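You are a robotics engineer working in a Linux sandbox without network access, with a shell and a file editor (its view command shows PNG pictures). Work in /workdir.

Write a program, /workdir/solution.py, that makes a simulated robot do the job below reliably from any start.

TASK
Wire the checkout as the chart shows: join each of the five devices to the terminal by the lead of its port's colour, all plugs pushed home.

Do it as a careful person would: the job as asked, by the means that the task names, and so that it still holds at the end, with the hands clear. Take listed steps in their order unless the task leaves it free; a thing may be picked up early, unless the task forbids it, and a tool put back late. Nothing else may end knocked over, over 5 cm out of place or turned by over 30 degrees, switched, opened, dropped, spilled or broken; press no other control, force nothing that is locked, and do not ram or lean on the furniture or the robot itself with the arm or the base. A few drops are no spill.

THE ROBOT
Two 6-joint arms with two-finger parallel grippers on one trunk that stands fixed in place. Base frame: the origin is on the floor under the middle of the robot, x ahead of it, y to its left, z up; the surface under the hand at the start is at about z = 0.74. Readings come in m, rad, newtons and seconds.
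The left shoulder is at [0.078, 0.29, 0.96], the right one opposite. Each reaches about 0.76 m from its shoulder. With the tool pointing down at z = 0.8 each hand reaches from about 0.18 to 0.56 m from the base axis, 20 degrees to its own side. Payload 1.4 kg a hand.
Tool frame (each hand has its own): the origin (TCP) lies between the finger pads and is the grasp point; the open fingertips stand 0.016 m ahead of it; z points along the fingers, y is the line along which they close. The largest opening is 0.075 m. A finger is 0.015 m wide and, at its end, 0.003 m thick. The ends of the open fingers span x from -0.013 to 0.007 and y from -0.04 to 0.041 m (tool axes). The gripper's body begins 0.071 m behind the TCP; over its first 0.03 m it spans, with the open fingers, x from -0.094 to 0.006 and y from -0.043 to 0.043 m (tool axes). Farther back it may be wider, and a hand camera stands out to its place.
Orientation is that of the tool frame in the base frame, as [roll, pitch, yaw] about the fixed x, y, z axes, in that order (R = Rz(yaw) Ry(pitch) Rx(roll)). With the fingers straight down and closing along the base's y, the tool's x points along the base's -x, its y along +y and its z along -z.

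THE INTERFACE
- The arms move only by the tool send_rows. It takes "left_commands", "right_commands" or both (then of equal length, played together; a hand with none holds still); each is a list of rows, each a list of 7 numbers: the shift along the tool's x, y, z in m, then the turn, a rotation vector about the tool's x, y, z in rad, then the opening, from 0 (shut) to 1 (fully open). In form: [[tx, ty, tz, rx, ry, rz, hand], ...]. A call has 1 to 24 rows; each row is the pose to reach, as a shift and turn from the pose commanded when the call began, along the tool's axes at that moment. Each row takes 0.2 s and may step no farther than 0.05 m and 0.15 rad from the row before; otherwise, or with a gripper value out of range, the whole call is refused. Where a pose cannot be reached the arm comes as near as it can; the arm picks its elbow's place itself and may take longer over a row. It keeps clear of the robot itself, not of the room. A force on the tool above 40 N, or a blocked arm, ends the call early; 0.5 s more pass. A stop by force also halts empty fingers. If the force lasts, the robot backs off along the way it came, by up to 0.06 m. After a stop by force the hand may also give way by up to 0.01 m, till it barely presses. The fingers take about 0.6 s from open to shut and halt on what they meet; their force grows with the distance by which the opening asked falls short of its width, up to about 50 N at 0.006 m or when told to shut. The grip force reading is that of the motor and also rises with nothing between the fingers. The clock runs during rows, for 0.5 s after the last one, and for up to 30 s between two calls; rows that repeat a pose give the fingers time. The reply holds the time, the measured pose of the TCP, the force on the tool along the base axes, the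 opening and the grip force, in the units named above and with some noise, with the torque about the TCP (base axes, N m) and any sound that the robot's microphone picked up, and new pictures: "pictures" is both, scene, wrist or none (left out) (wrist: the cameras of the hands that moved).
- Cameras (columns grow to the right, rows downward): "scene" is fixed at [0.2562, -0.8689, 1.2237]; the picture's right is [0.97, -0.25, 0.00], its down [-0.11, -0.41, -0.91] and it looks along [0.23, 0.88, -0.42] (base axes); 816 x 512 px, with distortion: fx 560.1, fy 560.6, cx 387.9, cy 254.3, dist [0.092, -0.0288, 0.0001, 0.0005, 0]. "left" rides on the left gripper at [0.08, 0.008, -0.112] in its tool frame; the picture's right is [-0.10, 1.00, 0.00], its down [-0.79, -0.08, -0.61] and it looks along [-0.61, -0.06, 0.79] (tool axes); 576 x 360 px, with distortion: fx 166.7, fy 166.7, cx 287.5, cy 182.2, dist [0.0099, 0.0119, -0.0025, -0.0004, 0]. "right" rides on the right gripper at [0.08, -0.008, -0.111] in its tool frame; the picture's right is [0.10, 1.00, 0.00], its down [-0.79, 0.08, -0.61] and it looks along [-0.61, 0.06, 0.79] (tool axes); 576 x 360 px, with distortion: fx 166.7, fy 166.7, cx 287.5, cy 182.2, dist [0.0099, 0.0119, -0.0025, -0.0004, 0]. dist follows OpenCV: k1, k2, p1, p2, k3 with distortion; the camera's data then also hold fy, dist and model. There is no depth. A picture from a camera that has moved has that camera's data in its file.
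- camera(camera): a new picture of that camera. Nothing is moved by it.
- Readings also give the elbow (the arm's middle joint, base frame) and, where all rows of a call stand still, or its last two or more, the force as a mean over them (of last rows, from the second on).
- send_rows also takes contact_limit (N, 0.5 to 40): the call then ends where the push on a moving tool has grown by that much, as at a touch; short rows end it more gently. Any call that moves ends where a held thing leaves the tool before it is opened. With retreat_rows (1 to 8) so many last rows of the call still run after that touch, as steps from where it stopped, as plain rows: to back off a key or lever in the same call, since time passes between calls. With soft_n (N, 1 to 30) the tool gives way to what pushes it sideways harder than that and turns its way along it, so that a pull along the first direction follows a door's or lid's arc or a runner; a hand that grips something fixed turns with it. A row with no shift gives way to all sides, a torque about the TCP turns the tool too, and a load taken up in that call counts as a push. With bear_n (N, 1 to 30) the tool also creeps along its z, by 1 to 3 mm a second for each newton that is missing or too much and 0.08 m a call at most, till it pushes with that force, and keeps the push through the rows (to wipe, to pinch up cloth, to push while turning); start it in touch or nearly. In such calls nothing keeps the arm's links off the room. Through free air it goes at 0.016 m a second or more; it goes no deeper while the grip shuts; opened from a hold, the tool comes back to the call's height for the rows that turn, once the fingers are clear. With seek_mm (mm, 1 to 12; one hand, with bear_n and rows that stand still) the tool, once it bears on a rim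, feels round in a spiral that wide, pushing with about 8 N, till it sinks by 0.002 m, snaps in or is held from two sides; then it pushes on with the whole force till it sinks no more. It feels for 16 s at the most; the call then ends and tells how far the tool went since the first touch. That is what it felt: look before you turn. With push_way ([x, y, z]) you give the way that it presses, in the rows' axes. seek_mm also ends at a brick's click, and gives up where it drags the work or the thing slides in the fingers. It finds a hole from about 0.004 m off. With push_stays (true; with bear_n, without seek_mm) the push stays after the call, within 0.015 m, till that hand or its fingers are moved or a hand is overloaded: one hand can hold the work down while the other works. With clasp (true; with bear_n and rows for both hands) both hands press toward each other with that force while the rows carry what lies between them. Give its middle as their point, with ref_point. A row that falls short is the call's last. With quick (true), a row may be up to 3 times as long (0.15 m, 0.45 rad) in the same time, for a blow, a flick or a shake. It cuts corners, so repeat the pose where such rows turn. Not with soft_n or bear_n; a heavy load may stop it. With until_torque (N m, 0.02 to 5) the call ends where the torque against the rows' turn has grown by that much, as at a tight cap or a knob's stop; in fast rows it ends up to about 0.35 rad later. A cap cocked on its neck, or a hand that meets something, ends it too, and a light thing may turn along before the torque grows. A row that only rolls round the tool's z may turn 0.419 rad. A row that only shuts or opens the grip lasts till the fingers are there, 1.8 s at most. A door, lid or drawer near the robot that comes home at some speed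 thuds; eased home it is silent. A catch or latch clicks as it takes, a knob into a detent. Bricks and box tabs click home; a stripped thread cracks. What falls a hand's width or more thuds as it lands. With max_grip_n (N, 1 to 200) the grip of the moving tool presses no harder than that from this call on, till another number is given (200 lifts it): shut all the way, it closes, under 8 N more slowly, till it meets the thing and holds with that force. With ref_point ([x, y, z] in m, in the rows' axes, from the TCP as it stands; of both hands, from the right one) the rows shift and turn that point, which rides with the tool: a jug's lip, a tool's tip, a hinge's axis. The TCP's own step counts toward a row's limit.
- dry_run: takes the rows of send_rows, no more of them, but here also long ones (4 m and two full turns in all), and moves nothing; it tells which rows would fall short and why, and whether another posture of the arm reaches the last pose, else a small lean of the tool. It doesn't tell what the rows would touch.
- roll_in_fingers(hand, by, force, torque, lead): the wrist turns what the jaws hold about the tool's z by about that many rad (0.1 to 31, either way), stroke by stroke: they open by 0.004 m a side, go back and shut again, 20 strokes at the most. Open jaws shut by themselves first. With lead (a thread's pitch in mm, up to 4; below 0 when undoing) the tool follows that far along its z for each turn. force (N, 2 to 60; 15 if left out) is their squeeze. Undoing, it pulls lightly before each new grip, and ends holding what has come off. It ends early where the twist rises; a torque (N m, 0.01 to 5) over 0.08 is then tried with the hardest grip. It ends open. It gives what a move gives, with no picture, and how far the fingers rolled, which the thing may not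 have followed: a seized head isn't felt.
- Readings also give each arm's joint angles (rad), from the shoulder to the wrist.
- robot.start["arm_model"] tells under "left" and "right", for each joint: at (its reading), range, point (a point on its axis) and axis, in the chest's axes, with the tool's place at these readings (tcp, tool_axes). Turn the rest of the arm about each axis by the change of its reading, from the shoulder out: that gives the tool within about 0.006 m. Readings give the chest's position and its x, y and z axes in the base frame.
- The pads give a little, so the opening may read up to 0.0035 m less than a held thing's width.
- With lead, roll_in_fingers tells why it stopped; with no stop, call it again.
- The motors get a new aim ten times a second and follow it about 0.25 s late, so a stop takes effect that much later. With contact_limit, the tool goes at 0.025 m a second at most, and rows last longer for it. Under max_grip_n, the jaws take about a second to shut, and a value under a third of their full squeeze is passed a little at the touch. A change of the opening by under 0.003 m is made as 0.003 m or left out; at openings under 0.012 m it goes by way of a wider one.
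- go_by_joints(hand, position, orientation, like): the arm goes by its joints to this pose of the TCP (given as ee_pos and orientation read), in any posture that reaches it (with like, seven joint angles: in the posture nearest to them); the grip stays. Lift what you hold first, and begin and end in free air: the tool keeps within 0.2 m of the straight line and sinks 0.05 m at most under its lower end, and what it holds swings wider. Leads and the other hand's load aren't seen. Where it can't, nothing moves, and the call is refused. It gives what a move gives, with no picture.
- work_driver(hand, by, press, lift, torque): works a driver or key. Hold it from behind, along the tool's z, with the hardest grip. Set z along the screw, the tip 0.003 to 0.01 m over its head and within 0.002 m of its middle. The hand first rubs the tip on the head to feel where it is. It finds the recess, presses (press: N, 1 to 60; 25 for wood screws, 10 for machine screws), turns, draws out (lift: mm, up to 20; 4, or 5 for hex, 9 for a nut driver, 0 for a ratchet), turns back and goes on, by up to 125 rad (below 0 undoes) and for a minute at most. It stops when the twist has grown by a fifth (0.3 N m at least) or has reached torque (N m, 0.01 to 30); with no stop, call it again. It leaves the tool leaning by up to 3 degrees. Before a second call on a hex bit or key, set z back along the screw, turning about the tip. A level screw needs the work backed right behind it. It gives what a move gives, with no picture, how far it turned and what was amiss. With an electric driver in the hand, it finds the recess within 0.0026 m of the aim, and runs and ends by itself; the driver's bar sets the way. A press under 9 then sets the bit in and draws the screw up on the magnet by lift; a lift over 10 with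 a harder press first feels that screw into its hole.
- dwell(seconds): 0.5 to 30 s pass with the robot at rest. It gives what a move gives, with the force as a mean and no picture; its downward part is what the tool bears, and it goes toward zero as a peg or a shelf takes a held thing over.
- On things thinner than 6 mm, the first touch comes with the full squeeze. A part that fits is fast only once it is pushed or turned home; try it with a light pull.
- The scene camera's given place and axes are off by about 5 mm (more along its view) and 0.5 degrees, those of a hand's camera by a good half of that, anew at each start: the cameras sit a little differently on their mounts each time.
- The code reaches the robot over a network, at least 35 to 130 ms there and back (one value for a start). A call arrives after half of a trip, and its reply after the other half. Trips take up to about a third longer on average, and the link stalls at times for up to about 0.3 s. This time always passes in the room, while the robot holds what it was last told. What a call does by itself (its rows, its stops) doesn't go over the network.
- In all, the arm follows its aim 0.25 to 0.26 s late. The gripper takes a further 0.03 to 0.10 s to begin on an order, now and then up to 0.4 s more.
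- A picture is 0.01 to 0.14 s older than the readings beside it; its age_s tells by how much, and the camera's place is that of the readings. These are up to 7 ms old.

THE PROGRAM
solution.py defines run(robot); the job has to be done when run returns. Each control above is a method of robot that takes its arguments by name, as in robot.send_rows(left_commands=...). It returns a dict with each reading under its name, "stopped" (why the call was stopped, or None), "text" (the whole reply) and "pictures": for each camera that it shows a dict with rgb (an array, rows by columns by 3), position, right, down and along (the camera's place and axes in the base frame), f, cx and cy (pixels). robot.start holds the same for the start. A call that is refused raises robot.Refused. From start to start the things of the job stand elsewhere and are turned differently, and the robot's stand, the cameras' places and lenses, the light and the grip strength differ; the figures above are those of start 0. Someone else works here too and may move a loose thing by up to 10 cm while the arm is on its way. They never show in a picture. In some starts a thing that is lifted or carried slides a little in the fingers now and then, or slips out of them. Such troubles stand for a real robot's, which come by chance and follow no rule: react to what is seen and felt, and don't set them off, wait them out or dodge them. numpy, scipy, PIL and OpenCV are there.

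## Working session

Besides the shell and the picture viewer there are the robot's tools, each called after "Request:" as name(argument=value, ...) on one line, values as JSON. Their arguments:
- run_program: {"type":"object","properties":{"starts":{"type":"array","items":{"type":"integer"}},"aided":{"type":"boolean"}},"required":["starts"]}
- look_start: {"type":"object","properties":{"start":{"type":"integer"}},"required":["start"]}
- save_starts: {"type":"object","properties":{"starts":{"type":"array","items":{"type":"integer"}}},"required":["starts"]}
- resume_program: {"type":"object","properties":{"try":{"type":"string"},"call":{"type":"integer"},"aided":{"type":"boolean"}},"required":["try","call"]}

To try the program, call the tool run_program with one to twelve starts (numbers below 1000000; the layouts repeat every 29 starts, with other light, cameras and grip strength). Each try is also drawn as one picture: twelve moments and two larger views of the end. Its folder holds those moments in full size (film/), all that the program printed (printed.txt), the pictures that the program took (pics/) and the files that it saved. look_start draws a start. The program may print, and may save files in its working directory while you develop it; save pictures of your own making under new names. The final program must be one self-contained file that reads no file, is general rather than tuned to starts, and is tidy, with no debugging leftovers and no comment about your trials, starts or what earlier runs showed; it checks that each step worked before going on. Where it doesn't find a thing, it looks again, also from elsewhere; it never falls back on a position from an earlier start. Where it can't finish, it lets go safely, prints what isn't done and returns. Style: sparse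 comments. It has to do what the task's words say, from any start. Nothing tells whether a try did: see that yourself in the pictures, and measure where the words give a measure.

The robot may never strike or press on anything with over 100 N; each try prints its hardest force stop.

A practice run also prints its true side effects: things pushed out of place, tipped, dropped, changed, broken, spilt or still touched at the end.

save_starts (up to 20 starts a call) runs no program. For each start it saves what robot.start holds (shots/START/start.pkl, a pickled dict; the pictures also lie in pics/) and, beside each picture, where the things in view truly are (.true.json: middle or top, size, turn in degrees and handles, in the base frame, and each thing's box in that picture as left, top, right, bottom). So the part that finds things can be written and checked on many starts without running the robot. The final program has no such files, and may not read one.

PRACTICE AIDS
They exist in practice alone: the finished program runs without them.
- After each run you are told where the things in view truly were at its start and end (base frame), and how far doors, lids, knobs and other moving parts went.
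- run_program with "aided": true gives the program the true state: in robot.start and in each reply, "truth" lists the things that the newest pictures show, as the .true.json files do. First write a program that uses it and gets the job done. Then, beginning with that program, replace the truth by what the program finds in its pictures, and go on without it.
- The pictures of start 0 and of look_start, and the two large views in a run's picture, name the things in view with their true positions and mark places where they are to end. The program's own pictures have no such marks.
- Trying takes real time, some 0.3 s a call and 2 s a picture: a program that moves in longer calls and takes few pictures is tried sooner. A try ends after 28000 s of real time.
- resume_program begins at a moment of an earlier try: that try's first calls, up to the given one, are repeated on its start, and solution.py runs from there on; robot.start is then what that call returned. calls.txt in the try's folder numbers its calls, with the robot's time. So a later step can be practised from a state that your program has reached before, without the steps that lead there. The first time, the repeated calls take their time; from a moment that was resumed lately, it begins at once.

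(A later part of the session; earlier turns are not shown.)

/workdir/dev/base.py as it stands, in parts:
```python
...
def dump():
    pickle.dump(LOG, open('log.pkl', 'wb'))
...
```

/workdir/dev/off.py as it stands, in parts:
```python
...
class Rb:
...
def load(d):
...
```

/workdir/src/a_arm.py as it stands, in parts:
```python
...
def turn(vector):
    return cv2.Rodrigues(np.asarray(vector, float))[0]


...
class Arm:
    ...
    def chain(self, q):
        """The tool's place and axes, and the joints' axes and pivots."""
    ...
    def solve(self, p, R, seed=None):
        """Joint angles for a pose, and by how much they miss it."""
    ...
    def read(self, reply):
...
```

Request:
resume_program(try="018_start0", call=120, aided=true)

```text
start 0: the program ran to its end; ended at 240 s after 88 calls; force stops 0; side effects: pos blue lead a is still touched; picture: runs/019_start0/film.png
truly, at the start (base frame, m): blue lead middle [0.376, 0.122, 0.743]; blue plug middle [0.398, 0.183, 0.748], turned -76.0 degrees; blue plug middle [0.425, 0.079, 0.748], turned -75.0 degrees; red lead middle [0.451, -0.019, 0.743]; red plug middle [0.487, 0.035, 0.748], turned -91.0 degrees; red plug middle [0.486, -0.073, 0.748], turned -91.0 degrees; green lead middle [0.443, 0.257, 0.743]; green plug middle [0.478, 0.31, 0.748], turned -90.0 degrees; green plug middle [0.477, 0.202, 0.748], turned -90.0 degrees; yellow lead middle [0.455, -0.379, 0.743]; yellow plug middle [0.469, -0.317, 0.748], turned -70.0 degrees; yellow plug middle [0.506, -0.418, 0.748], turned -70.0 degrees; white lead middle [0.396, -0.177, 0.743]; white plug middle [0.443, -0.132, 0.748], turned -102.0 degrees; white plug middle [0.421, -0.238, 0.748], turned -102.0 degrees
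truly, at the end (base frame, m): blue lead middle [0.446, 0.184, 0.752]; blue plug middle [0.511, 0.245, 0.774], turned -90.0 degrees; blue plug middle [0.435, 0.105, 0.748], turned -135.0 degrees; red lead middle [0.365, -0.032, 0.743]; red plug middle [0.377, 0.019, 0.748], turned -82.0 degrees; red plug middle [0.425, -0.057, 0.748], turned -52.0 degrees; green lead middle [0.377, 0.311, 0.743]; green plug middle [0.439, 0.321, 0.748], turned -149.0 degrees; green plug middle [0.378, 0.256, 0.748], turned -105.0 degrees; yellow lead middle [0.455, -0.379, 0.743]; yellow plug middle [0.469, -0.317, 0.748], turned -70.0 degrees; yellow plug middle [0.506, -0.418, 0.748], turned -70.0 degrees; white lead middle [0.396, -0.177, 0.743]; white plug middle [0.443, -0.132, 0.748], turned -102.0 degrees; white plug middle [0.421, -0.238, 0.748], turned -102.0 degrees; orange t-shirt middle [0.461, -0.558, 0.766], its own corners (two of the hem, then the upper outer ends) [[0.468, -0.54, 0.741], [0.41, -0.574, 0.741], [0.374, -0.596, 0.745], [0.534, -0.492, 0.741]], the middle of its top edge [0.346, -0.558, 0.741], 24% lying open
8] lag 0.000 0.000 [0. 0. 0. 0. 0. 0.] ['stopped in row 4 (left hand): the arm was blocked; the comma']
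== 24rows
  24 dt 5.90 [ 5.  -0.3  0.5] [-0.4 -0.9  0.3] [ 1.7 -1.  -6.3] lag 0.000 0.000 [0. 0. 0. 0. 0. 0.] ['heard: snap', 'stopped in row 24 (left hand): the arm was blocked; the comm']
== 8rows 4
  12 dt 2.70 [ 5.  -0.1  0.1] [-0.4 -0.9  0.3] [ 0.9 -0.5 -1.8] lag 0.000 0.000 [0. 0. 0. 0. 0. 0.] ['stopped in row 8 (left hand): the arm was blocked; the comma']
== contact
  9.0 dt 1.60 [ 5.  -0.2 -0.2] [-0.4 -1.   0.3] [-0.9 -0.2  0.1] lag 0.000 0.000 [0. 0. 0. 0. 0. 0.] ['stopped in row 1 (left hand): the arm was blocked; the comma']
== quick
  9.0 dt 0.70 [7.2 0.4 1.3] [-0.4 -1.4  0.6] [-12.4   1.6  -0.7] lag 0.077 0.261 [-0.005 -0.02  -0.043 -0.198  0.015  0.001] []
  10.5 dt 1.30 [ 5.  -0.6 -0.3] [-0.4 -0.9  0.2] [-0.4 -0.7 -1.1] lag 0.000 0.000 [0. 0. 0. 0. 0. 0.] ['stopped in row 1 (left hand): the arm was blocked; the comma']
== torque
  9.0 dt 1.30 [ 5.1 -0.1  0. ] [-0.4 -0.9  0.3] [-0.7 -0.3 -0.4] lag 0.000 0.000 [0. 0. 0. 0. 0. 0.] ['stopped in row 1 (left hand): the arm was blocked; the comma']
== bear
  9.0 dt 0.70 [8.3 0.3 1.4] [-0.3 -0.2  0.5] [-21.8   0.4   4. ] lag 0.077 0.282 [-0.005 -0.029 -0.014 -0.238  0.016  0.001] []
  10.5 dt 0.80 [8.6 0.3 1.9] [-0.3 -0.2  0.5] [-21.1   0.7   3.7] lag 0.090 0.326 [-0.006 -0.031 -0.021 -0.272  0.02   0.002] []
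  12.0 dt 0.80 [9.  0.4 2.3] [-0.3 -0.   0.5] [-23.8   1.7   2.5] lag 0.102 0.374 [-0.007 -0.036 -0.023 -0.314  0.022  0.002] []
  13.5 dt 0.70 [9.6 0.5 2.6] [-0.2  0.1  0.6] [-25.7   1.5   4. ] lag 0.115 0.421 [-0.008 -0.041 -0.025 -0.354  0.025  0.003] []
  15.0 dt 0.80 [10.2  0.5  2.8] [-0.2  0.1  0.6] [-27.1   0.4   4.2] lag 0.128 0.466 [-0.009 -0.045 -0.029 -0.389  0.028  0.004] []
  16.5 dt 0.80 [10.6  0.4  2.8] [-0.3  0.3  0.7] [-25.5   0.5   8.8] lag 0.141 0.513 [-0.01  -0.051 -0.031 -0.43   0.03   0.002] []
  18.0 dt 0.80 [11.   0.6  3.2] [-0.2  0.4  0.6] [-33.2   0.6   5. ] lag 0.154 0.562 [-0.01  -0.055 -0.033 -0.472  0.034  0.004] []
  19.5 dt 1.30 [ 5.4 -0.1  1.4] [-0.1  2.   0.2] [-1.1  0.1 -4.2] lag 0.000 0.000 [0. 0. 0. 0. 0. 0.] ['stopped in row 1 (left hand): the arm was blocked; the comma']
[{'name': 'blue plug', 'centre': [0.511, 0.245, 0.774], 'size': [0.018, 0.016, 0.054], 'yaw': -90.0, 'tilt': 89, 'foot_top_z': [0.766, 0.783]}, {'name': 'blue plug', 'centre': [0.435, 0.105, 0.748], 'size': [0.018, 0.016, 0.054], 'yaw': -135.0, 'tilt': 90, 'foot_top_z': [0.74, 0.756]}]
```

```bash
cd /workdir; cut -c1-230 runs/019_start0/printed.txt; tail -n 92 runs/019_start0/calls.txt | cut -c1-150 | head -30
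```

```text
[-0.001 -0.002 -0.005 -0.023  0.002  0.   ]
== 1.5
  9.0 dt 0.70 [2.7 0.6 1.7] [-0.1 -0.6  0.2] [-9.9  1.1 -1.5] lag 0.077 0.258 [-0.005 -0.019 -0.044 -0.193  0.017  0.001] []
  10.5 dt 1.30 [ 0.2 -0.3 -0.1] [-0.1  0.1 -0. ] [ 0.2 -1.5 -1.2] lag 0.000 0.000 [0. 0. 0. 0. 0. 0.] ['stopped in row 1 (left hand): the arm was blocked; the comma']
== 0.75
  8.25 dt 0.80 [2.4 0.4 1.3] [-0.1 -0.5  0.2] [-6.   0.2 -1.2] lag 0.071 0.236 [-0.004 -0.017 -0.043 -0.175  0.015  0.002] []
  9.0 dt 1.20 [-0.1 -0.2 -0.2] [-0.1  0.1  0.1] [-1.2 -0.3 -1.8] lag 0.000 0.000 [0. 0. 0. 0. 0. 0.] ['stopped in row 1 (left hand): the arm was blocked; the comma']
== 3
  9 dt 1.30 [-0.  -0.3 -0.1] [-0.1 -0.   0. ] [-1.  -0.4 -0.6] lag 0.000 0.000 [0. 0. 0. 0. 0. 0.] ['stopped in row 1 (left hand): the arm was blocked; the comma']
== 4rows 1.5
  9.0 dt 1.30 [2.2 0.3 1.5] [-0.2 -0.5  0.3] [-9.3  0.5 -0.8] lag 0.077 0.260 [-0.005 -0.019 -0.044 -0.196  0.016  0.001] []
  10.5 dt 1.40 [2.6 0.3 1.7] [-0.2 -0.7  0.3] [-9.8 -0.1 -2.2] lag 0.090 0.303 [-0.006 -0.022 -0.052 -0.227  0.019  0.001] []
  12.0 dt 1.90 [ 0.1 -0.1  0.3] [-0.2  0.2  0.1] [ 0.9 -0.1 -1.8] lag 0.000 0.000 [0. 0. 0. 0. 0. 0.] ['stopped in row 4 (left hand): the arm was blocked; the comma']
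== 24rows
  24 dt 5.90 [ 5.  -0.3  0.5] [-0.4 -0.9  0.3] [ 1.7 -1.  -6.3] lag 0.000 0.000 [0. 0. 0. 0. 0. 0.] ['heard: snap', 'stopped in row 24 (left hand): the arm was blocked; the comm']
== 8rows 4
  12 dt 2.70 [ 5.  -0.1  0.1] [-0.4 -0.9  0.3] [ 0.9 -0.5 -1.8] lag 0.000 0.000 [0. 0. 0. 0. 0. 0.] ['stopped in row 8 (left hand): the arm was blocked; the comma']
== contact
  9.0 dt 1.60 [ 5.  -0.2 -0.2] [-0.4 -1.   0.3] [-0.9 -0.2  0.1] lag 0.000 0.000 [0. 0. 0. 0. 0. 0.] ['stopped in row 1 (left hand): the arm was blocked; the comma']
== quick
  9.0 dt 0.70 [7.2 0.4 1.3] [-0.4 -1.4  0.6] [-12.4   1.6  -0.7] lag 0.077 0.261 [-0.005 -0.02  -0.043 -0.198  0.015  0.001] []
  10.5 dt 1.30 [ 5.  -0.6 -0.3] [-0.4 -0.9  0.2] [-0.4 -0.7 -1.1] lag 0.000 0.000 [0. 0. 0. 0. 0. 0.] ['stopped in row 1 (left hand): the arm was blocked; the comma']
== torque
  9.0 dt 1.30 [ 5.1 -0.1  0. ] [-0.4 -0.9  0.3] [-0.7 -0.3 -0.4] lag 0.000 0.000 [0. 0. 0. 0. 0. 0.] ['stopped in row 1 (left hand): the arm was blocked; the comma']
== bear
  9.0 dt 0.70 [8.3 0.3 1.4] [-0.3 -0.2  0.5] [-21.8   0.4   4. ] lag 0.077 0.282 [-0.005 -0.029 -0.014 -0.238  0.016  0.001] []
  10.5 dt 0.80 [8.6 0.3 1.9] [-0.3 -0.2  0.5] [-21.1   0.7   3.7] lag 0.090 0.326 [-0.006 -0.031 -0.021 -0.272  0.02   0.002] []
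  12.0 dt 0.80 [9.  0.4 2.3] [-0.3 -0.   0.5] [-23.8   1.7   2.5] lag 0.102 0.374 [-0.007 -0.036 -0.023 -0.314  0.022  0.002] []
  13.5 dt 0.70 [9.6 0.5 2.6] [-0.2  0.1  0.6] [-25.7   1.5   4. ] lag 0.115 0.421 [-0.008 -0.041 -0.025 -0.354  0.025  0.003] []
  15.0 dt 0.80 [10.2  0.5  2.8] [-0.2  0.1  0.6] [-27.1   0.4   4.2] lag 0.128 0.466 [-0.009 -0.045 -0.029 -0.389  0.028  0.004] []
  16.5 dt 0.80 [10.6  0.4  2.8] [-0.3  0.3  0.7] [-25.5   0.5   8.8] lag 0.141 0.513 [-0.01  -0.051 -0.031 -0.43   0.03   0.002] []
  18.0 dt 0.80 [11.   0.6  3.2] [-0.2  0.4  0.6] [-33.2   0.6   5. ] lag 0.154 0.562 [-0.01  -0.055 -0.033 -0.472  0.034  0.004] []
  19.5 dt 1.30 [ 5.4 -0.1  1.4] [-0.1  2.   0.2] [-1.1  0.1 -4.2] lag 0.000 0.000 [0. 0. 0. 0. 0. 0.] ['stopped in row 1 (left hand): the arm was blocked; the comma']
[{'name': 'blue plug', 'centre': [0.511, 0.245, 0.774], 'size': [0.018, 0.016, 0.054], 'yaw': -90.0, 'tilt': 89, 'foot_top_z': [0.766, 0.783]}, {'name': 'blue plug', 'centre': [0.435, 0.105, 0.748], 'size': [0.018, 0.016, 0.054], 
117 143.9 s send_rows
118 144.7 s send_rows
119 146.0 s send_rows
120 146.7 s send_rows
121 147.7 s send_rows
122 148.7 s send_rows
123 149.5 s send_rows
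124 150.2 s send_rows
125 151.0 s send_rows
126 151.8 s send_rows
127 152.6 s send_rows
128 153.3 s send_rows
129 154.6 s send_rows
130 155.6 s send_rows
131 156.5 s send_rows
132 157.3 s send_rows
133 158.2 s send_rows
134 159.0 s send_rows
135 159.7 s send_rows
136 160.5 s send_rows
137 161.3 s send_rows
138 162.1 s send_rows
139 162.8 s send_rows
140 163.6 s send_rows
141 164.4 s send_rows
142 165.2 s send_rows
143 166.4 s send_rows
144 167.4 s send_rows
145 168.4 s send_rows
146 169.1 s send_rows
```

```bash
cd /workdir; cat dev/plot.py; cat > dev/f1.py <<'E'
exec(open('dev/off.py').read())
D=pickle.load(open(sys.argv[1]+'/log.pkl','rb')); L=D['log']; rb=Rb(L[0]); A={k:Arm(rb,k) for k in('left','right')}
txt={}
for l in open(sys.argv[1]+'/printed.txt'):
    w=l.split()
    if len(w)>1 and w[0].isdigit() and w[1] in('step','lean','check','hold','low','shut'): txt[int(w[0])]=w[1]
C={k:a.chain(a.q)[:2] for k,a in A.items()}; QC={k:a.q for k,a in A.items()}; out=[]
VC={getattr(v,'call',0) if not isinstance(v,dict) else v.get('call',0):v for v in D['views']}
for r in L[1:]:
    if 'args' not in r: continue
    k='left' if 'left_commands' in r['args'] else 'right'; a=A[k]; x=np.array(r['args'][k+'_commands'][-1]); p,R=C[k]; n=r['call']
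    C[k]=p+R@x[:3],R@turn(x[3:6]); q0=a.q; a.read(r)
    if r['stopped']: C[k]=a.chain(a.q)[:2]
    qc=a.solve(*C[k],a.q)[0]
    out.append(dict(n=n,k=k,q=a.q,dq=a.q-q0,qc=qc,dc=qc-QC[k],tag=txt.get(n,''),stop=bool(r['stopped']),w=np.diag(a.terms[:,6:12]).copy(),p=a.chain(a.q)[0],rows=len(r['args'][k+'_commands']),f=a.force))
    QC[k]=qc
pickle.dump(out,open('tmp/lag_%s.pkl'%sys.argv[1].split('/')[-1],'wb'))
E
python3 dev/f1.py runs/018_start0; python3 - <<'E'
import pickle,numpy as np
np.set_printoptions(precision=1,suppress=True,linewidth=200,formatter={'float':lambda x:'%6.1f'%x})
o=pickle.load(open('/workdir/tmp/lag_018_start0.pkl','rb'))
for r in o[:115]:
    print(r['n'],r['k'][0],r['rows'],r['tag'].ljust(5),'dc',r['dc']*1000,'dq',r['dq']*1000,'lag',(r['qc']-r['q'])*1000)
E
```

```text
import numpy as np, cv2
def panel(series,title='',w=520,h=260,xy=False):
    im=np.full((h,w,3),255,np.uint8)
    S=[(np.asarray(s[0],float),np.asarray(s[1],float)) if xy else (np.arange(len(s)),np.asarray(s,float)) for s in series]
    X=np.concatenate([s[0] for s in S]); Y=np.concatenate([s[1] for s in S])
    x0,x1,y0,y1=X.min(),X.max()+1e-9,Y.min(),Y.max()+1e-9
    P=lambda x,y:np.c_[50+(x-x0)/(x1-x0)*(w-60),h-20-(y-y0)/(y1-y0)*(h-40)].astype(np.int32)
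    for t in np.linspace(y0,y1,5):
        p=P(np.array([x0,x1]),np.array([t,t])); cv2.polylines(im,[p],False,(220,220,220)); cv2.putText(im,f'{t:.3g}',(0,int(p[0,1])+4),0,0.38,(0,0,0))
    cv2.putText(im,f'{title}  x:{x0:.3g}..{x1:.3g}',(55,13),0,0.42,(0,0,0))
    for (x,y),c in zip(S,[(200,0,0),(0,0,220),(0,150,0),(150,0,150),(0,150,200),(0,0,0)]*5):
        p=P(x,y); cv2.polylines(im,[p],False,c,1,cv2.LINE_AA)
        for q in p: cv2.circle(im,tuple(q),2,c,-1)
    return im
def grid(ps,cols,f='tmp/a.png'):
    while len(ps)%cols: ps.append(ps[0]*0)
    cv2.imwrite(f,np.vstack([np.hstack(ps[i:i+cols]) for i in range(0,len(ps),cols)]))
1 r 6       dc [-675.1 -245.3  336.3 -436.1  -68.4 -660.0] dq [-668.8 -236.7  326.1 -431.3  -58.3 -654.3] lag [  -6.3   -8.6   10.2   -4.8  -10.1   -5.6]
2 l 5       dc [ 340.9  -42.6  532.8 -841.8  371.2  279.3] dq [ 331.0  -62.9  530.9 -835.8  356.9  265.5] lag [   9.9   20.3    2.0   -5.9   14.4   13.9]
3 l 1       dc [   0.0    0.0   -0.0    0.0    0.0   -0.0] dq [   0.4    0.2    0.2   -0.2    0.2    0.4] lag [   9.5   20.1    1.8   -5.7   14.2   13.4]
4 l 2       dc [ -60.1  159.0  -30.3 -113.1   82.3   93.1] dq [ -44.9  167.1  -12.9 -109.9   90.1   97.7] lag [  -5.7   12.0  -15.5   -8.9    6.4    8.8]
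5 l 1       dc [   0.0    0.0   -0.0   -0.0    0.0    0.0] dq [  -1.3   -0.6    0.0   -1.3   -1.4   -1.1] lag [  -4.4   12.5  -15.6   -7.6    7.8    9.9]
6 l 3       dc [-111.4   82.1  -51.1  -39.1   53.2  146.3] dq [-110.5   82.8  -56.1  -36.5   52.4  148.1] lag [  -5.3   11.9  -10.6  -10.2    8.6    8.1]
7 l 1       dc [   0.0    0.0   -0.0    0.0    0.0    0.0] dq [  -0.2    0.0   -0.5    0.4   -0.1   -0.2] lag [  -5.2   11.9  -10.1  -10.6    8.7    8.3]
8 l 1       dc [   0.0  -52.6  -49.1  101.7    0.0    0.0] dq [  -1.6  -26.4  -48.3   84.9   -0.5   -0.5] lag [  -3.5  -14.4  -10.8    6.2    9.2    8.7]
9 l 7       dc [-266.0  -54.5   11.8  -36.5 -439.8 -805.9] dq [-262.6  -68.8   15.1  -37.7 -424.0 -786.9] lag [  -6.9   -0.1  -14.1    7.5   -6.6  -10.3]
10 l 1       dc [   0.0    0.0   -0.0    0.0   -0.0    0.0] dq [  -0.7   -0.1   -1.1    1.2   -0.3   -0.7] lag [  -6.2    0.1  -13.0    6.3   -6.3   -9.6]
11 l 7       dc [-640.8 -423.4   22.4  470.4 -136.4 -358.7] dq [-642.1 -414.1   21.7  471.8 -136.2 -360.8] lag [  -4.9   -9.3  -12.4    4.8   -6.5   -7.5]
12 r 12       dc [1136.6  634.9 -235.3 -427.3  487.8 1025.7] dq [1126.3  605.1 -205.3 -436.5  472.7 1016.8] lag [   4.0   21.2  -19.7    4.4    4.9    3.2]
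13 r 1       dc [  -0.0    0.0   -0.0    0.0   -0.0   -0.0] dq [   0.9    0.3   -0.4   -0.3   -0.4   -1.2] lag [   3.1   20.9  -19.3    4.7    5.3    4.4]
14 r 4       dc [-111.1   24.6   63.6  -37.6   36.5  271.1] dq [-103.7   32.8   36.3  -24.2   33.8  271.0] lag [  -4.4   12.7    8.0   -8.7    8.0    4.5]
15 r 1       dc [  -0.0    0.0   -0.0    0.0    0.0   -0.0] dq [  -0.4   -0.0    0.1   -0.2   -0.1   -0.4] lag [  -4.0   12.7    7.9   -8.5    8.1    4.9]
16 r 1       dc [   0.0  -44.3  -47.0   91.3    0.0    0.0] dq [   0.1  -14.9  -28.7   84.3    0.2    4.2] lag [  -4.1  -16.7  -10.4   -1.5    7.9    0.6]
17 r 6       dc [-293.2 -138.2  113.5 -100.9 -436.2 -818.6] dq [-290.9 -147.0  111.1 -117.5 -422.2 -805.7] lag [  -6.4   -7.9   -8.0   15.1   -6.2  -12.3]
18 r 1       dc [   0.0   -0.0    0.0   -0.0    0.0    0.0] dq [  -0.2    0.1   -0.3    0.4    0.9   -0.1] lag [  -6.2   -8.0   -7.7   14.6   -7.1  -12.2]
19 r 7       dc [-681.2  -26.8  276.5 -300.9 -282.0 -581.1] dq [-682.8  -44.9  270.0 -272.1 -282.3 -586.4] lag [  -4.6   10.1   -1.3  -14.2   -6.7   -6.9]
20 r 1       dc [   0.0    0.0   -0.0    0.0   -0.0    0.0] dq [  -2.1    0.3   -0.5   -5.2   -2.9   -0.9] lag [  -2.5    9.8   -0.7   -9.0   -3.8   -6.0]
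21 r 5       dc [ 543.9   19.1   48.6 -130.8  553.5  902.8] dq [ 537.8   18.8   60.6 -150.9  540.6  889.4] lag [   3.6   10.0  -12.8   11.0    9.1    7.3]
22 r 1       dc [  -0.0   -0.0    0.0    0.0   -0.0   -0.0] dq [   1.3   -0.1   -1.2    0.8   -0.7    0.1] lag [   2.3   10.2  -11.6   10.2    9.8    7.2]
23 r 5       dc [ 285.1  250.4 -444.7  257.6 -143.2 -162.0] dq [ 282.3  248.0 -441.2  253.1 -122.3 -142.6] lag [   5.1   12.6  -15.1   14.7  -11.1  -12.2]
24 r 1       dc [   0.0    0.0   -0.0    0.0    0.0    0.0] dq [   0.2   -0.4   -0.9    2.9   -2.8   -4.6] lag [   4.9   13.0  -14.1   11.8   -8.3   -7.6]
25 r 5       dc [ 293.4  576.7 -1049.2  687.6  354.9  748.6] dq [ 294.5  569.3 -1037.5  680.9  336.8  733.5] lag [   3.8   20.4  -25.9   18.6    9.8    7.5]
26 r 1       dc [   0.0    0.0   -0.0    0.0    0.0    0.0] dq [   1.0    1.0   -9.0   11.0   -0.0    0.7] lag [   2.8   19.4  -16.9    7.6    9.8    6.8]
27 r 2       dc [  -0.0   72.6 -382.5  309.9   -0.0   -0.0] dq [   0.0   65.5 -355.8  282.0   -0.2    2.7] lag [   2.8   26.4  -43.6   35.5   10.0    4.1]
28 r 15       dc [-1176.6 -1345.0 1629.7 -362.6 -632.1 -1337.7] dq [-1165.7 -1320.5 1602.7 -332.1 -614.3 -1323.2] lag [  -8.1    1.9  -16.6    5.0   -7.8  -10.3]
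29 l 6       dc [ 338.1  452.5  176.3 -770.1  249.7  545.7] dq [ 326.6  429.9  170.8 -753.1  236.4  531.0] lag [   6.6   13.2   -6.9  -12.2    6.8    7.2]
30 l 1       dc [  -0.0    0.0   -0.0    0.0    0.0   -0.0] dq [   0.6    0.1   -0.1    0.1    0.3    0.5] lag [   6.0   13.2   -6.8  -12.3    6.5    6.7]
31 l 1       dc [  -0.0  -56.0  -43.2   99.2   -0.0   -0.0] dq [   2.0  -29.7  -34.3   75.2    0.4    1.5] lag [   4.0  -13.2  -15.7   11.7    6.1    5.2]
32 l 6       dc [ -75.5  144.1 -413.5  734.6 -147.5 -283.7] dq [ -67.2  117.0 -414.9  741.0 -137.8 -269.0] lag [  -4.3   13.9  -14.2    5.3   -3.6   -9.5]
33 l 1       dc [   0.0    0.0   -0.0    0.0   -0.0    0.0] dq [  -1.1    1.3   -5.1    3.8   -0.0   -1.1] lag [  -3.2   12.6   -9.1    1.5   -3.6   -8.4]
34 l 5       dc [ 403.9  160.4 -195.5   60.8  -12.2  399.3] dq [ 390.7  159.6 -193.0   57.3  -10.6  383.7] lag [  10.0   13.4  -11.6    5.0   -5.2    7.2]
35 l 1       dc [   0.0    0.0   -0.0    0.0   -0.0    0.0] dq [   4.5   -1.5    3.5   -3.3   -0.4    0.5] lag [   5.5   14.9  -15.1    8.2   -4.9    6.7]
36 l 8       dc [-660.6 -691.3  472.6 -120.2  -82.8 -630.1] dq [-646.7 -666.9  447.9 -112.4  -77.2 -614.4] lag [  -8.4   -9.4    9.7    0.4  -10.4   -8.9]
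37 r 10       dc [ 841.6  854.1 -769.0  224.9   58.2  843.1] dq [ 831.8  832.3 -762.7  222.3   60.9  832.6] lag [   1.6   23.8  -22.9    7.5  -10.5    0.2]
38 r 1       dc [  -0.0    0.0   -0.0    0.0    0.0   -0.0] dq [   0.3    1.4   -1.2   -0.1   -0.1   -1.7] lag [   1.3   22.3  -21.6    7.6  -10.4    1.9]
39 r 5       dc [-342.0 -278.0  473.6 -179.5    0.4 -343.7] dq [-337.5 -247.5  449.2 -167.4   -4.4 -334.5] lag [  -3.2   -8.2    2.8   -4.5   -5.6   -7.4]
40 r 1       dc [  -0.0    0.0   -0.0    0.0   -0.0   -0.0] dq [  -1.2   -1.4    2.9   -1.5   -0.0   -0.2] lag [  -2.0   -6.8   -0.1   -3.0   -5.6   -7.2]
41 r 5       dc [-455.0  -67.7   74.2  -26.4    6.3 -456.3] dq [-454.8  -74.0   87.1  -32.4    4.5 -458.9] lag [  -2.2   -0.6  -13.1    3.0   -3.8   -4.6]
42 r 1       dc [  -0.0    0.0   -0.0    0.0    0.0   -0.0] dq [   0.1    1.8   -2.3    2.5    0.2    0.1] lag [  -2.3   -2.4  -10.8    0.6   -4.0   -4.7]
43 r 4       dc [ -57.3 -534.5  238.8  -47.6  -78.3  -54.2] dq [ -50.2 -531.1  220.1  -44.3  -71.1  -49.6] lag [  -9.4   -5.8    7.9   -2.8  -11.3   -9.4]
44 l 7       dc [ 494.0  451.3   75.8 -779.4  209.5  401.4] dq [ 484.1  433.3   93.2 -764.8  191.7  389.3] lag [   1.5    8.6   -7.8  -14.1    7.3    3.2]
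45 l 1       dc [  15.4   67.2   17.5  -99.4   20.3   14.2] dq [  11.5   67.1    2.1 -103.1   16.7    8.2] lag [   5.4    8.6    7.7  -10.5   10.9    9.2]
46 l 1       dc [  -0.0   -0.0    0.0   -0.0   -0.0   -0.0] dq [  -0.1    0.1   -0.7    1.5   -0.3    0.1] lag [   5.4    8.5    8.4  -12.0   11.2    9.1]
47 l 2       dc [   8.0  127.1   52.7 -158.6   15.3   23.4] dq [  10.8  126.1   56.7 -166.8   25.0   27.1] lag [   2.7    9.5    4.3   -3.8    1.5    5.3]
48 l 1 low   dc [   0.0    0.0    0.0   -0.0    0.0    0.0] dq [  -0.5   -0.8    4.1   -6.0   -2.2   -1.8] lag [   3.2   10.4    0.3    2.2    3.7    7.1]
49 l 2       dc [  -0.5   61.1   -0.6  -49.1   -3.6    7.6] dq [  -0.6   60.2    2.0  -45.5   -0.4    8.9] lag [   3.3   11.2   -2.3   -1.3    0.5    5.9]
50 l 1       dc [  -0.5   16.6   -0.6  -20.9   -3.4   -0.7] dq [   0.4   17.2    1.0  -11.1   -1.2    0.3] lag [   2.4   10.6   -4.0  -11.1   -1.6    4.9]
51 l 1       dc [  -0.4   -0.5   -1.3   -7.8   -2.2   -0.8] dq [  -1.9    0.8   -0.8  -13.4   -1.0    1.3] lag [   3.9    9.3   -4.5   -5.5   -2.8    2.9]
52 l 3       dc [  -0.0    0.0   -0.0    0.0   -0.0   -0.0] dq [   2.5   -0.2   -0.5    0.9    0.6   -0.4] lag [   1.4    9.5   -4.0   -6.4   -3.5    3.3]
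53 l 1 hold  dc [   0.0    0.0    0.0    0.0    0.0    0.0] dq [   0.0    0.0    0.0    0.0    0.0    0.0] lag [   1.4    9.5   -4.0   -6.4   -3.5    3.3]
54 l 3       dc [   0.5 -154.0  -26.6  170.4    1.2   -0.2] dq [  -0.9 -129.2  -16.1  147.6   -3.0   -1.0] lag [   2.9  -15.3  -14.5   16.5    0.7    4.2]
55 l 6       dc [-116.0 -363.3  457.8 -120.2  -61.3  -94.6] dq [-106.4 -360.6  428.8  -90.1  -55.2  -79.7] lag [  -6.7  -17.9   14.5  -13.6   -5.3  -10.8]
56 l 5       dc [ -14.1  195.1   77.9 -276.0   -6.0  -16.3] dq [ -15.1  163.0   85.2 -273.7   -8.2  -22.8] lag [  -5.7   14.2    7.3  -15.9   -3.2   -4.4]
57 l 2       dc [   1.0   69.6   -3.5  -40.5    2.1    6.4] dq [  -0.1   70.0    4.3  -51.7   -0.7    1.1] lag [  -4.6   13.8   -0.5   -4.7   -0.3    1.0]
58 l 3       dc [  -0.0   -0.0    0.0   -0.0   -0.0   -0.0] dq [  -1.7   -0.4    0.1   -0.3   -3.0   -1.5] lag [  -2.9   14.2   -0.6   -4.4    2.6    2.4]
59 l 4       dc [  -0.0 -143.0  -22.7  165.6   -0.0   -0.0] dq [   1.1 -118.3  -10.9  147.6    3.6    2.1] lag [  -4.0  -10.5  -12.3   13.6   -1.0    0.3]
60 l 2       dc [  -0.1 -187.8  -72.1  240.4   -1.9   -1.4] dq [  -7.6 -190.7  -73.1  245.1   -6.1   -4.1] lag [   3.5   -7.6  -11.3    9.0    3.2    3.0]
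61 l 1       dc [  -0.0  -68.9  -43.0  111.9   -0.0   -0.0] dq [  -0.8  -66.8  -46.7  113.5   -0.5   -0.7] lag [   4.3   -9.7   -7.5    7.4    3.6    3.7]
62 l 6       dc [ 145.7  508.0 -846.8  946.9  -82.4  168.7] dq [ 144.8  481.3 -833.8  942.2  -72.7  164.5] lag [   5.3   17.1  -20.6   12.1   -6.1    7.9]
63 l 1       dc [   0.0    0.0   -0.0    0.0    0.0    0.0] dq [   0.8    0.8   -1.5    1.1    0.9   -1.2] lag [   4.5   16.3  -19.1   11.0   -7.0    9.1]
64 l 6       dc [ 345.9  193.5  -91.3 -596.3  312.1  225.6] dq [ 343.7  202.6  -99.4 -579.5  292.2  227.9] lag [   6.7    7.2  -10.9   -5.8   12.9    6.7]
65 l 1       dc [   2.2   24.7   43.9  -93.8   22.9   -2.0] dq [   3.8   19.1   30.3  -99.2   25.9    1.9] lag [   5.1   12.8    2.7   -0.4    9.8    2.8]
66 l 1       dc [  -0.0    0.0   -0.0    0.0   -0.0   -0.0] dq [   0.1   -0.3    0.5   -0.1    0.1    0.1] lag [   5.0   13.1    2.2   -0.3    9.8    2.7]
67 l 2       dc [   0.3   96.1   59.2 -122.2    8.4   21.7] dq [   1.5   94.7   61.1 -119.0   10.8   13.7] lag [   3.8   14.5    0.4   -3.5    7.4   10.7]
68 l 1 low   dc [  -0.0   -0.0    0.0   -0.0    0.0    0.0] dq [  -0.3    0.1   -0.1   -0.1   -0.2   -0.3] lag [   4.1   14.4    0.5   -3.4    7.5   11.0]
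69 l 2       dc [   0.2   46.7    4.9  -53.1    3.2   18.8] dq [   0.5   48.5    0.4  -49.2    4.8   18.8] lag [   3.8   12.6    5.0   -7.2    6.0   10.9]
70 l 1       dc [  -0.0    9.7    6.7  -17.7   -1.5    0.1] dq [   1.0    9.5    7.6  -18.1   -1.1    0.5] lag [   2.7   12.9    4.1   -6.8    5.6   10.5]
71 l 3       dc [  -0.0    0.0   -0.0    0.0    0.0   -0.0] dq [  -1.0    0.0    1.2   -1.8   -0.6    1.4] lag [   3.7   12.8    2.9   -5.0    6.2    9.1]
72 l 1 hold  dc [   0.0    0.0    0.0    0.0    0.0    0.0] dq [   0.0    0.0    0.0    0.0    0.0    0.0] lag [   3.7   12.8    2.9   -5.0    6.2    9.1]
73 l 3       dc [  12.8 -138.7   11.7  120.3   10.0    9.7] dq [   7.6 -111.2    6.3  107.4    9.2   10.1] lag [   8.9  -14.7    8.3    7.9    7.0    8.6]
74 l 6       dc [ 196.7 -220.4  316.1  -33.0   88.5  181.7] dq [ 200.6 -223.2  324.8  -24.9   89.7  186.3] lag [   5.1  -11.9   -0.4   -0.1    5.7    4.0]
75 l 4       dc [  -3.8  120.1   29.5 -165.5   -1.3   -4.6] dq [   0.9  100.2   22.3 -152.0    0.7    1.6] lag [   0.3    8.1    6.8  -13.6    3.8   -2.2]
76 l 2       dc [  -4.7   42.9   10.6  -36.8   -2.0   -6.2] dq [  -1.8   38.9   10.3  -32.3    0.7    1.2] lag [  -2.6   12.1    7.0  -18.1    1.1   -9.6]
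77 l 3       dc [  -0.0    0.0   -0.0    0.0   -0.0   -0.0] dq [  -0.6    0.3    3.3   -8.6   -1.3   -1.3] lag [  -1.9   11.8    3.8   -9.5    2.4   -8.3]
78 l 4       dc [  -0.0  -82.0  -19.8  101.8   -0.0   -0.0] dq [  -1.0  -56.1   -3.2   79.8   -0.7   -2.2] lag [  -0.9  -14.1  -12.9   12.5    3.1   -6.0]
79 l 2       dc [   0.1 -123.7  -65.6  169.2    0.4    1.4] dq [  -1.0 -125.9  -68.2  175.0    1.4   -2.0] lag [   0.2  -12.0  -10.3    6.6    2.1   -2.6]
80 l 1       dc [  -0.0  -38.1  -31.3   69.4   -0.0   -0.0] dq [  -0.0  -39.6  -31.0   65.2    0.2    2.2] lag [   0.2  -10.5  -10.6   10.9    1.9   -4.8]
81 l 6       dc [-316.8  218.2 -515.3  745.2 -440.2 -217.5] dq [-309.5  194.7 -514.8  749.3 -427.7 -213.8] lag [  -7.1   13.0  -11.1    6.8  -10.6   -8.5]
82 l 1       dc [   0.0    0.0   -0.0    0.0   -0.0    0.0] dq [  -2.5    4.6   -6.3    3.8   -4.0   -1.5] lag [  -4.6    8.4   -4.7    3.0   -6.6   -7.0]
83 l 7       dc [ -73.4 -440.3  848.8 -858.4  378.9  112.5] dq [ -68.5 -420.3  832.9 -842.1  365.6  101.6] lag [  -9.5  -11.6   11.2  -13.3    6.7    3.8]
84 l 1       dc [  -4.9   37.5   57.8 -117.3   17.2   13.8] dq [  -6.9   17.2   56.1 -117.1   17.8   10.5] lag [  -7.4    8.7   12.9  -13.5    6.1    7.0]
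85 l 1       dc [   0.0    0.0   -0.0    0.0    0.0    0.0] dq [  -0.1    0.6    1.3   -1.9   -0.1   -0.1] lag [  -7.3    8.1   11.6  -11.6    6.2    7.2]
86 l 2       dc [  -6.2  161.7   68.8 -224.4  -21.2  -44.5] dq [  -9.0  163.2   72.6 -231.0   -9.2  -29.1] lag [  -4.4    6.6    7.9   -5.0   -5.8   -8.3]
87 l 1 low   dc [   0.0   -0.0   -0.0    0.0    0.0    0.0] dq [   0.8    1.1    0.7   -3.1    1.7   -0.0] lag [  -5.2    5.5    7.2   -1.9   -7.5   -8.2]
88 l 2       dc [   4.0   68.5    2.7  -63.2   -8.4   -3.0] dq [   0.8   68.7    2.1  -49.6   -5.7   -1.4] lag [  -2.0    5.3    7.8  -15.4  -10.2   -9.8]
89 l 1       dc [   4.0   18.3    3.1  -34.8   -3.6   -1.6] dq [   0.2   16.8    4.3  -40.8  -10.5   -6.1] lag [   1.8    6.8    6.6   -9.4   -3.3   -5.3]
90 l 3       dc [   0.0    0.0   -0.0    0.0    0.0    0.0] dq [   0.9   -0.2    1.0   -2.1   -0.1   -3.1] lag [   1.0    6.9    5.6   -7.3   -3.2   -2.2]
91 l 1 hold  dc [   0.0    0.0    0.0    0.0    0.0    0.0] dq [   0.0    0.0    0.0    0.0    0.0    0.0] lag [   1.0    6.9    5.6   -7.3   -3.2   -2.2]
92 l 3       dc [  -2.1 -180.4  -46.1  225.5   -4.1   -0.1] dq [   0.3 -156.0  -31.3  208.7   -1.9   -0.6] lag [  -1.4  -17.5   -9.3    9.5   -5.4   -1.8]
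93 l 5       dc [-296.7   84.7 -156.3  -58.6 -286.1 -471.8] dq [-286.5   57.1 -152.8  -52.6 -278.2 -460.0] lag [ -11.6   10.0  -12.8    3.5  -13.2  -13.6]
94 l 1 check dc [  -0.0    0.0   -0.0    0.0   -0.0    0.0] dq [  -0.7   -0.8    0.7   -1.2   -1.1   -0.7] lag [ -10.9   10.8  -13.6    4.7  -12.1  -12.9]
95 l 3       dc [ -12.4  101.7   40.8 -147.5   -5.0  -16.2] dq [ -18.8   99.5   21.1 -127.3  -12.4  -19.3] lag [  -4.6   12.9    6.1  -15.4   -4.7   -9.8]
96 l 1 step  dc [   2.9   16.9   -4.3  -10.4    4.7    0.7] dq [  -0.1   17.5    5.0  -22.0    0.9   -4.1] lag [  -1.5   12.4   -3.2   -3.8   -0.9   -5.1]
97 l 1 step  dc [   0.9   15.6  -30.1   16.2    3.1    2.2] dq [   0.2   17.6  -20.1   13.0    0.7    0.1] lag [  -0.8   10.4  -13.2   -0.7    1.4   -3.0]
98 l 1 step  dc [  -0.7   12.0  -33.6   15.9    1.7    0.8] dq [   1.7    8.8  -31.0    4.0    2.0    0.1] lag [  -3.2   13.6  -15.8   11.2    1.1   -2.4]
99 l 1 step  dc [  -2.0   13.3  -23.6   18.9    0.0   -0.3] dq [  -2.0   13.9  -24.1   19.3   -1.1   -0.2] lag [  -3.1   13.1  -15.4   10.8    2.3   -2.5]
100 l 1 step  dc [   0.0    0.0   -0.0    0.0    0.0    0.0] dq [   0.0    1.9   -2.8    0.9    0.0    0.0] lag [  -3.2   11.1  -12.6   10.0    2.2   -2.5]
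101 l 1 step  dc [  -2.0    2.8   -6.9    4.6    0.3   -0.1] dq [  -2.7    0.9   -5.1    4.2   -0.6   -2.2] lag [  -2.4   13.1  -14.5   10.4    3.2   -0.5]
102 l 1 step  dc [  -0.4    4.3   -7.0    3.2    0.4    1.1] dq [   1.1    7.7  -15.0   11.8    2.4    2.4] lag [  -3.9    9.7   -6.5    1.9    1.2   -1.7]
103 l 1 step  dc [  -0.9    2.7   -3.4   -2.1   -0.9   -0.3] dq [  -0.7    4.6   -7.0    3.3   -0.1    0.4] lag [  -4.1    7.8   -2.9   -3.6    0.3   -2.4]
104 l 1 step  dc [  -1.1    0.5   -0.3   -3.7   -1.0   -0.6] dq [  -2.7   -0.4    1.3   -1.1   -1.6   -2.2] lag [  -2.5    8.6   -4.6   -6.1    0.9   -0.8]
105 l 1 step  dc [   0.5    0.6   -1.0   -3.3   -0.3    0.3] dq [  -0.0    1.9   -2.5   -0.8   -1.8   -0.2] lag [  -2.0    7.4   -3.1   -8.6    2.3   -0.3]
106 l 1 step  dc [   0.5   -0.6    0.5   -3.0    0.4    0.4] dq [   0.8   -0.7    1.8   -2.9    1.3   -0.5] lag [  -2.3    7.5   -4.4   -8.8    1.4    0.5]
107 l 1 step  dc [   0.5   -0.3   -0.5   -2.1   -0.1    0.6] dq [   0.3    0.0   -0.1    0.1    0.2    0.2] lag [  -2.0    7.2   -4.8  -11.0    1.1    0.9]
108 l 1 step  dc [   0.5   -0.3   -0.4   -2.1   -0.2    0.5] dq [  -0.0    0.3   -0.5    0.2   -0.0   -0.0] lag [  -1.5    6.6   -4.8  -13.3    1.0    1.4]
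109 l 1 lean  dc [   0.1    2.2   -4.7    0.1   -0.4    0.1] dq [  -1.3    1.7   -3.0   -6.4   -2.0   -0.6] lag [  -0.1    7.1   -6.5   -6.8    2.6    2.1]
110 l 1 lean  dc [  -0.3    4.6   -9.0    5.9    0.0    0.0] dq [   0.9    0.2   -0.5    0.8    2.5    0.7] lag [  -1.3   11.5  -15.0   -1.7    0.1    1.3]
111 l 1 lean  dc [  -0.7   -2.9   -9.7  -31.2    2.7    0.4] dq [   0.2    2.5  -11.3    1.9    2.0    2.3] lag [  -2.3    6.2  -13.4  -34.9    0.8   -0.6]
112 l 1 lean  dc [  -1.7    2.0  -14.2  -26.4    1.4   -1.2] dq [  -0.8    0.4    0.2   -2.9   -0.8    0.6] lag [  -3.2    7.8  -27.8  -58.4    3.0   -2.4]
113 l 1 lean  dc [  -1.7    1.8  -14.9  -25.3    1.7   -1.4] dq [  -1.2    5.0   -8.6   10.7   -1.4   -1.4] lag [  -3.8    4.6  -34.0  -94.4    6.2   -2.4]
114 l 1 lean  dc [  -1.5    0.1  -12.4  -28.9    2.1   -1.1] dq [   0.5   16.3  -12.3   -6.3    4.1    1.6] lag [  -5.7  -11.6  -34.1 -116.9    4.1   -5.1]
115 l 1 step  dc [   0.0    0.0   -0.0    0.0    0.0    0.0] dq [  -0.1    0.3   -1.0    0.8   -0.0   -0.1] lag [  -5.6  -11.8  -33.1 -117.7    4.2   -5.0]
```

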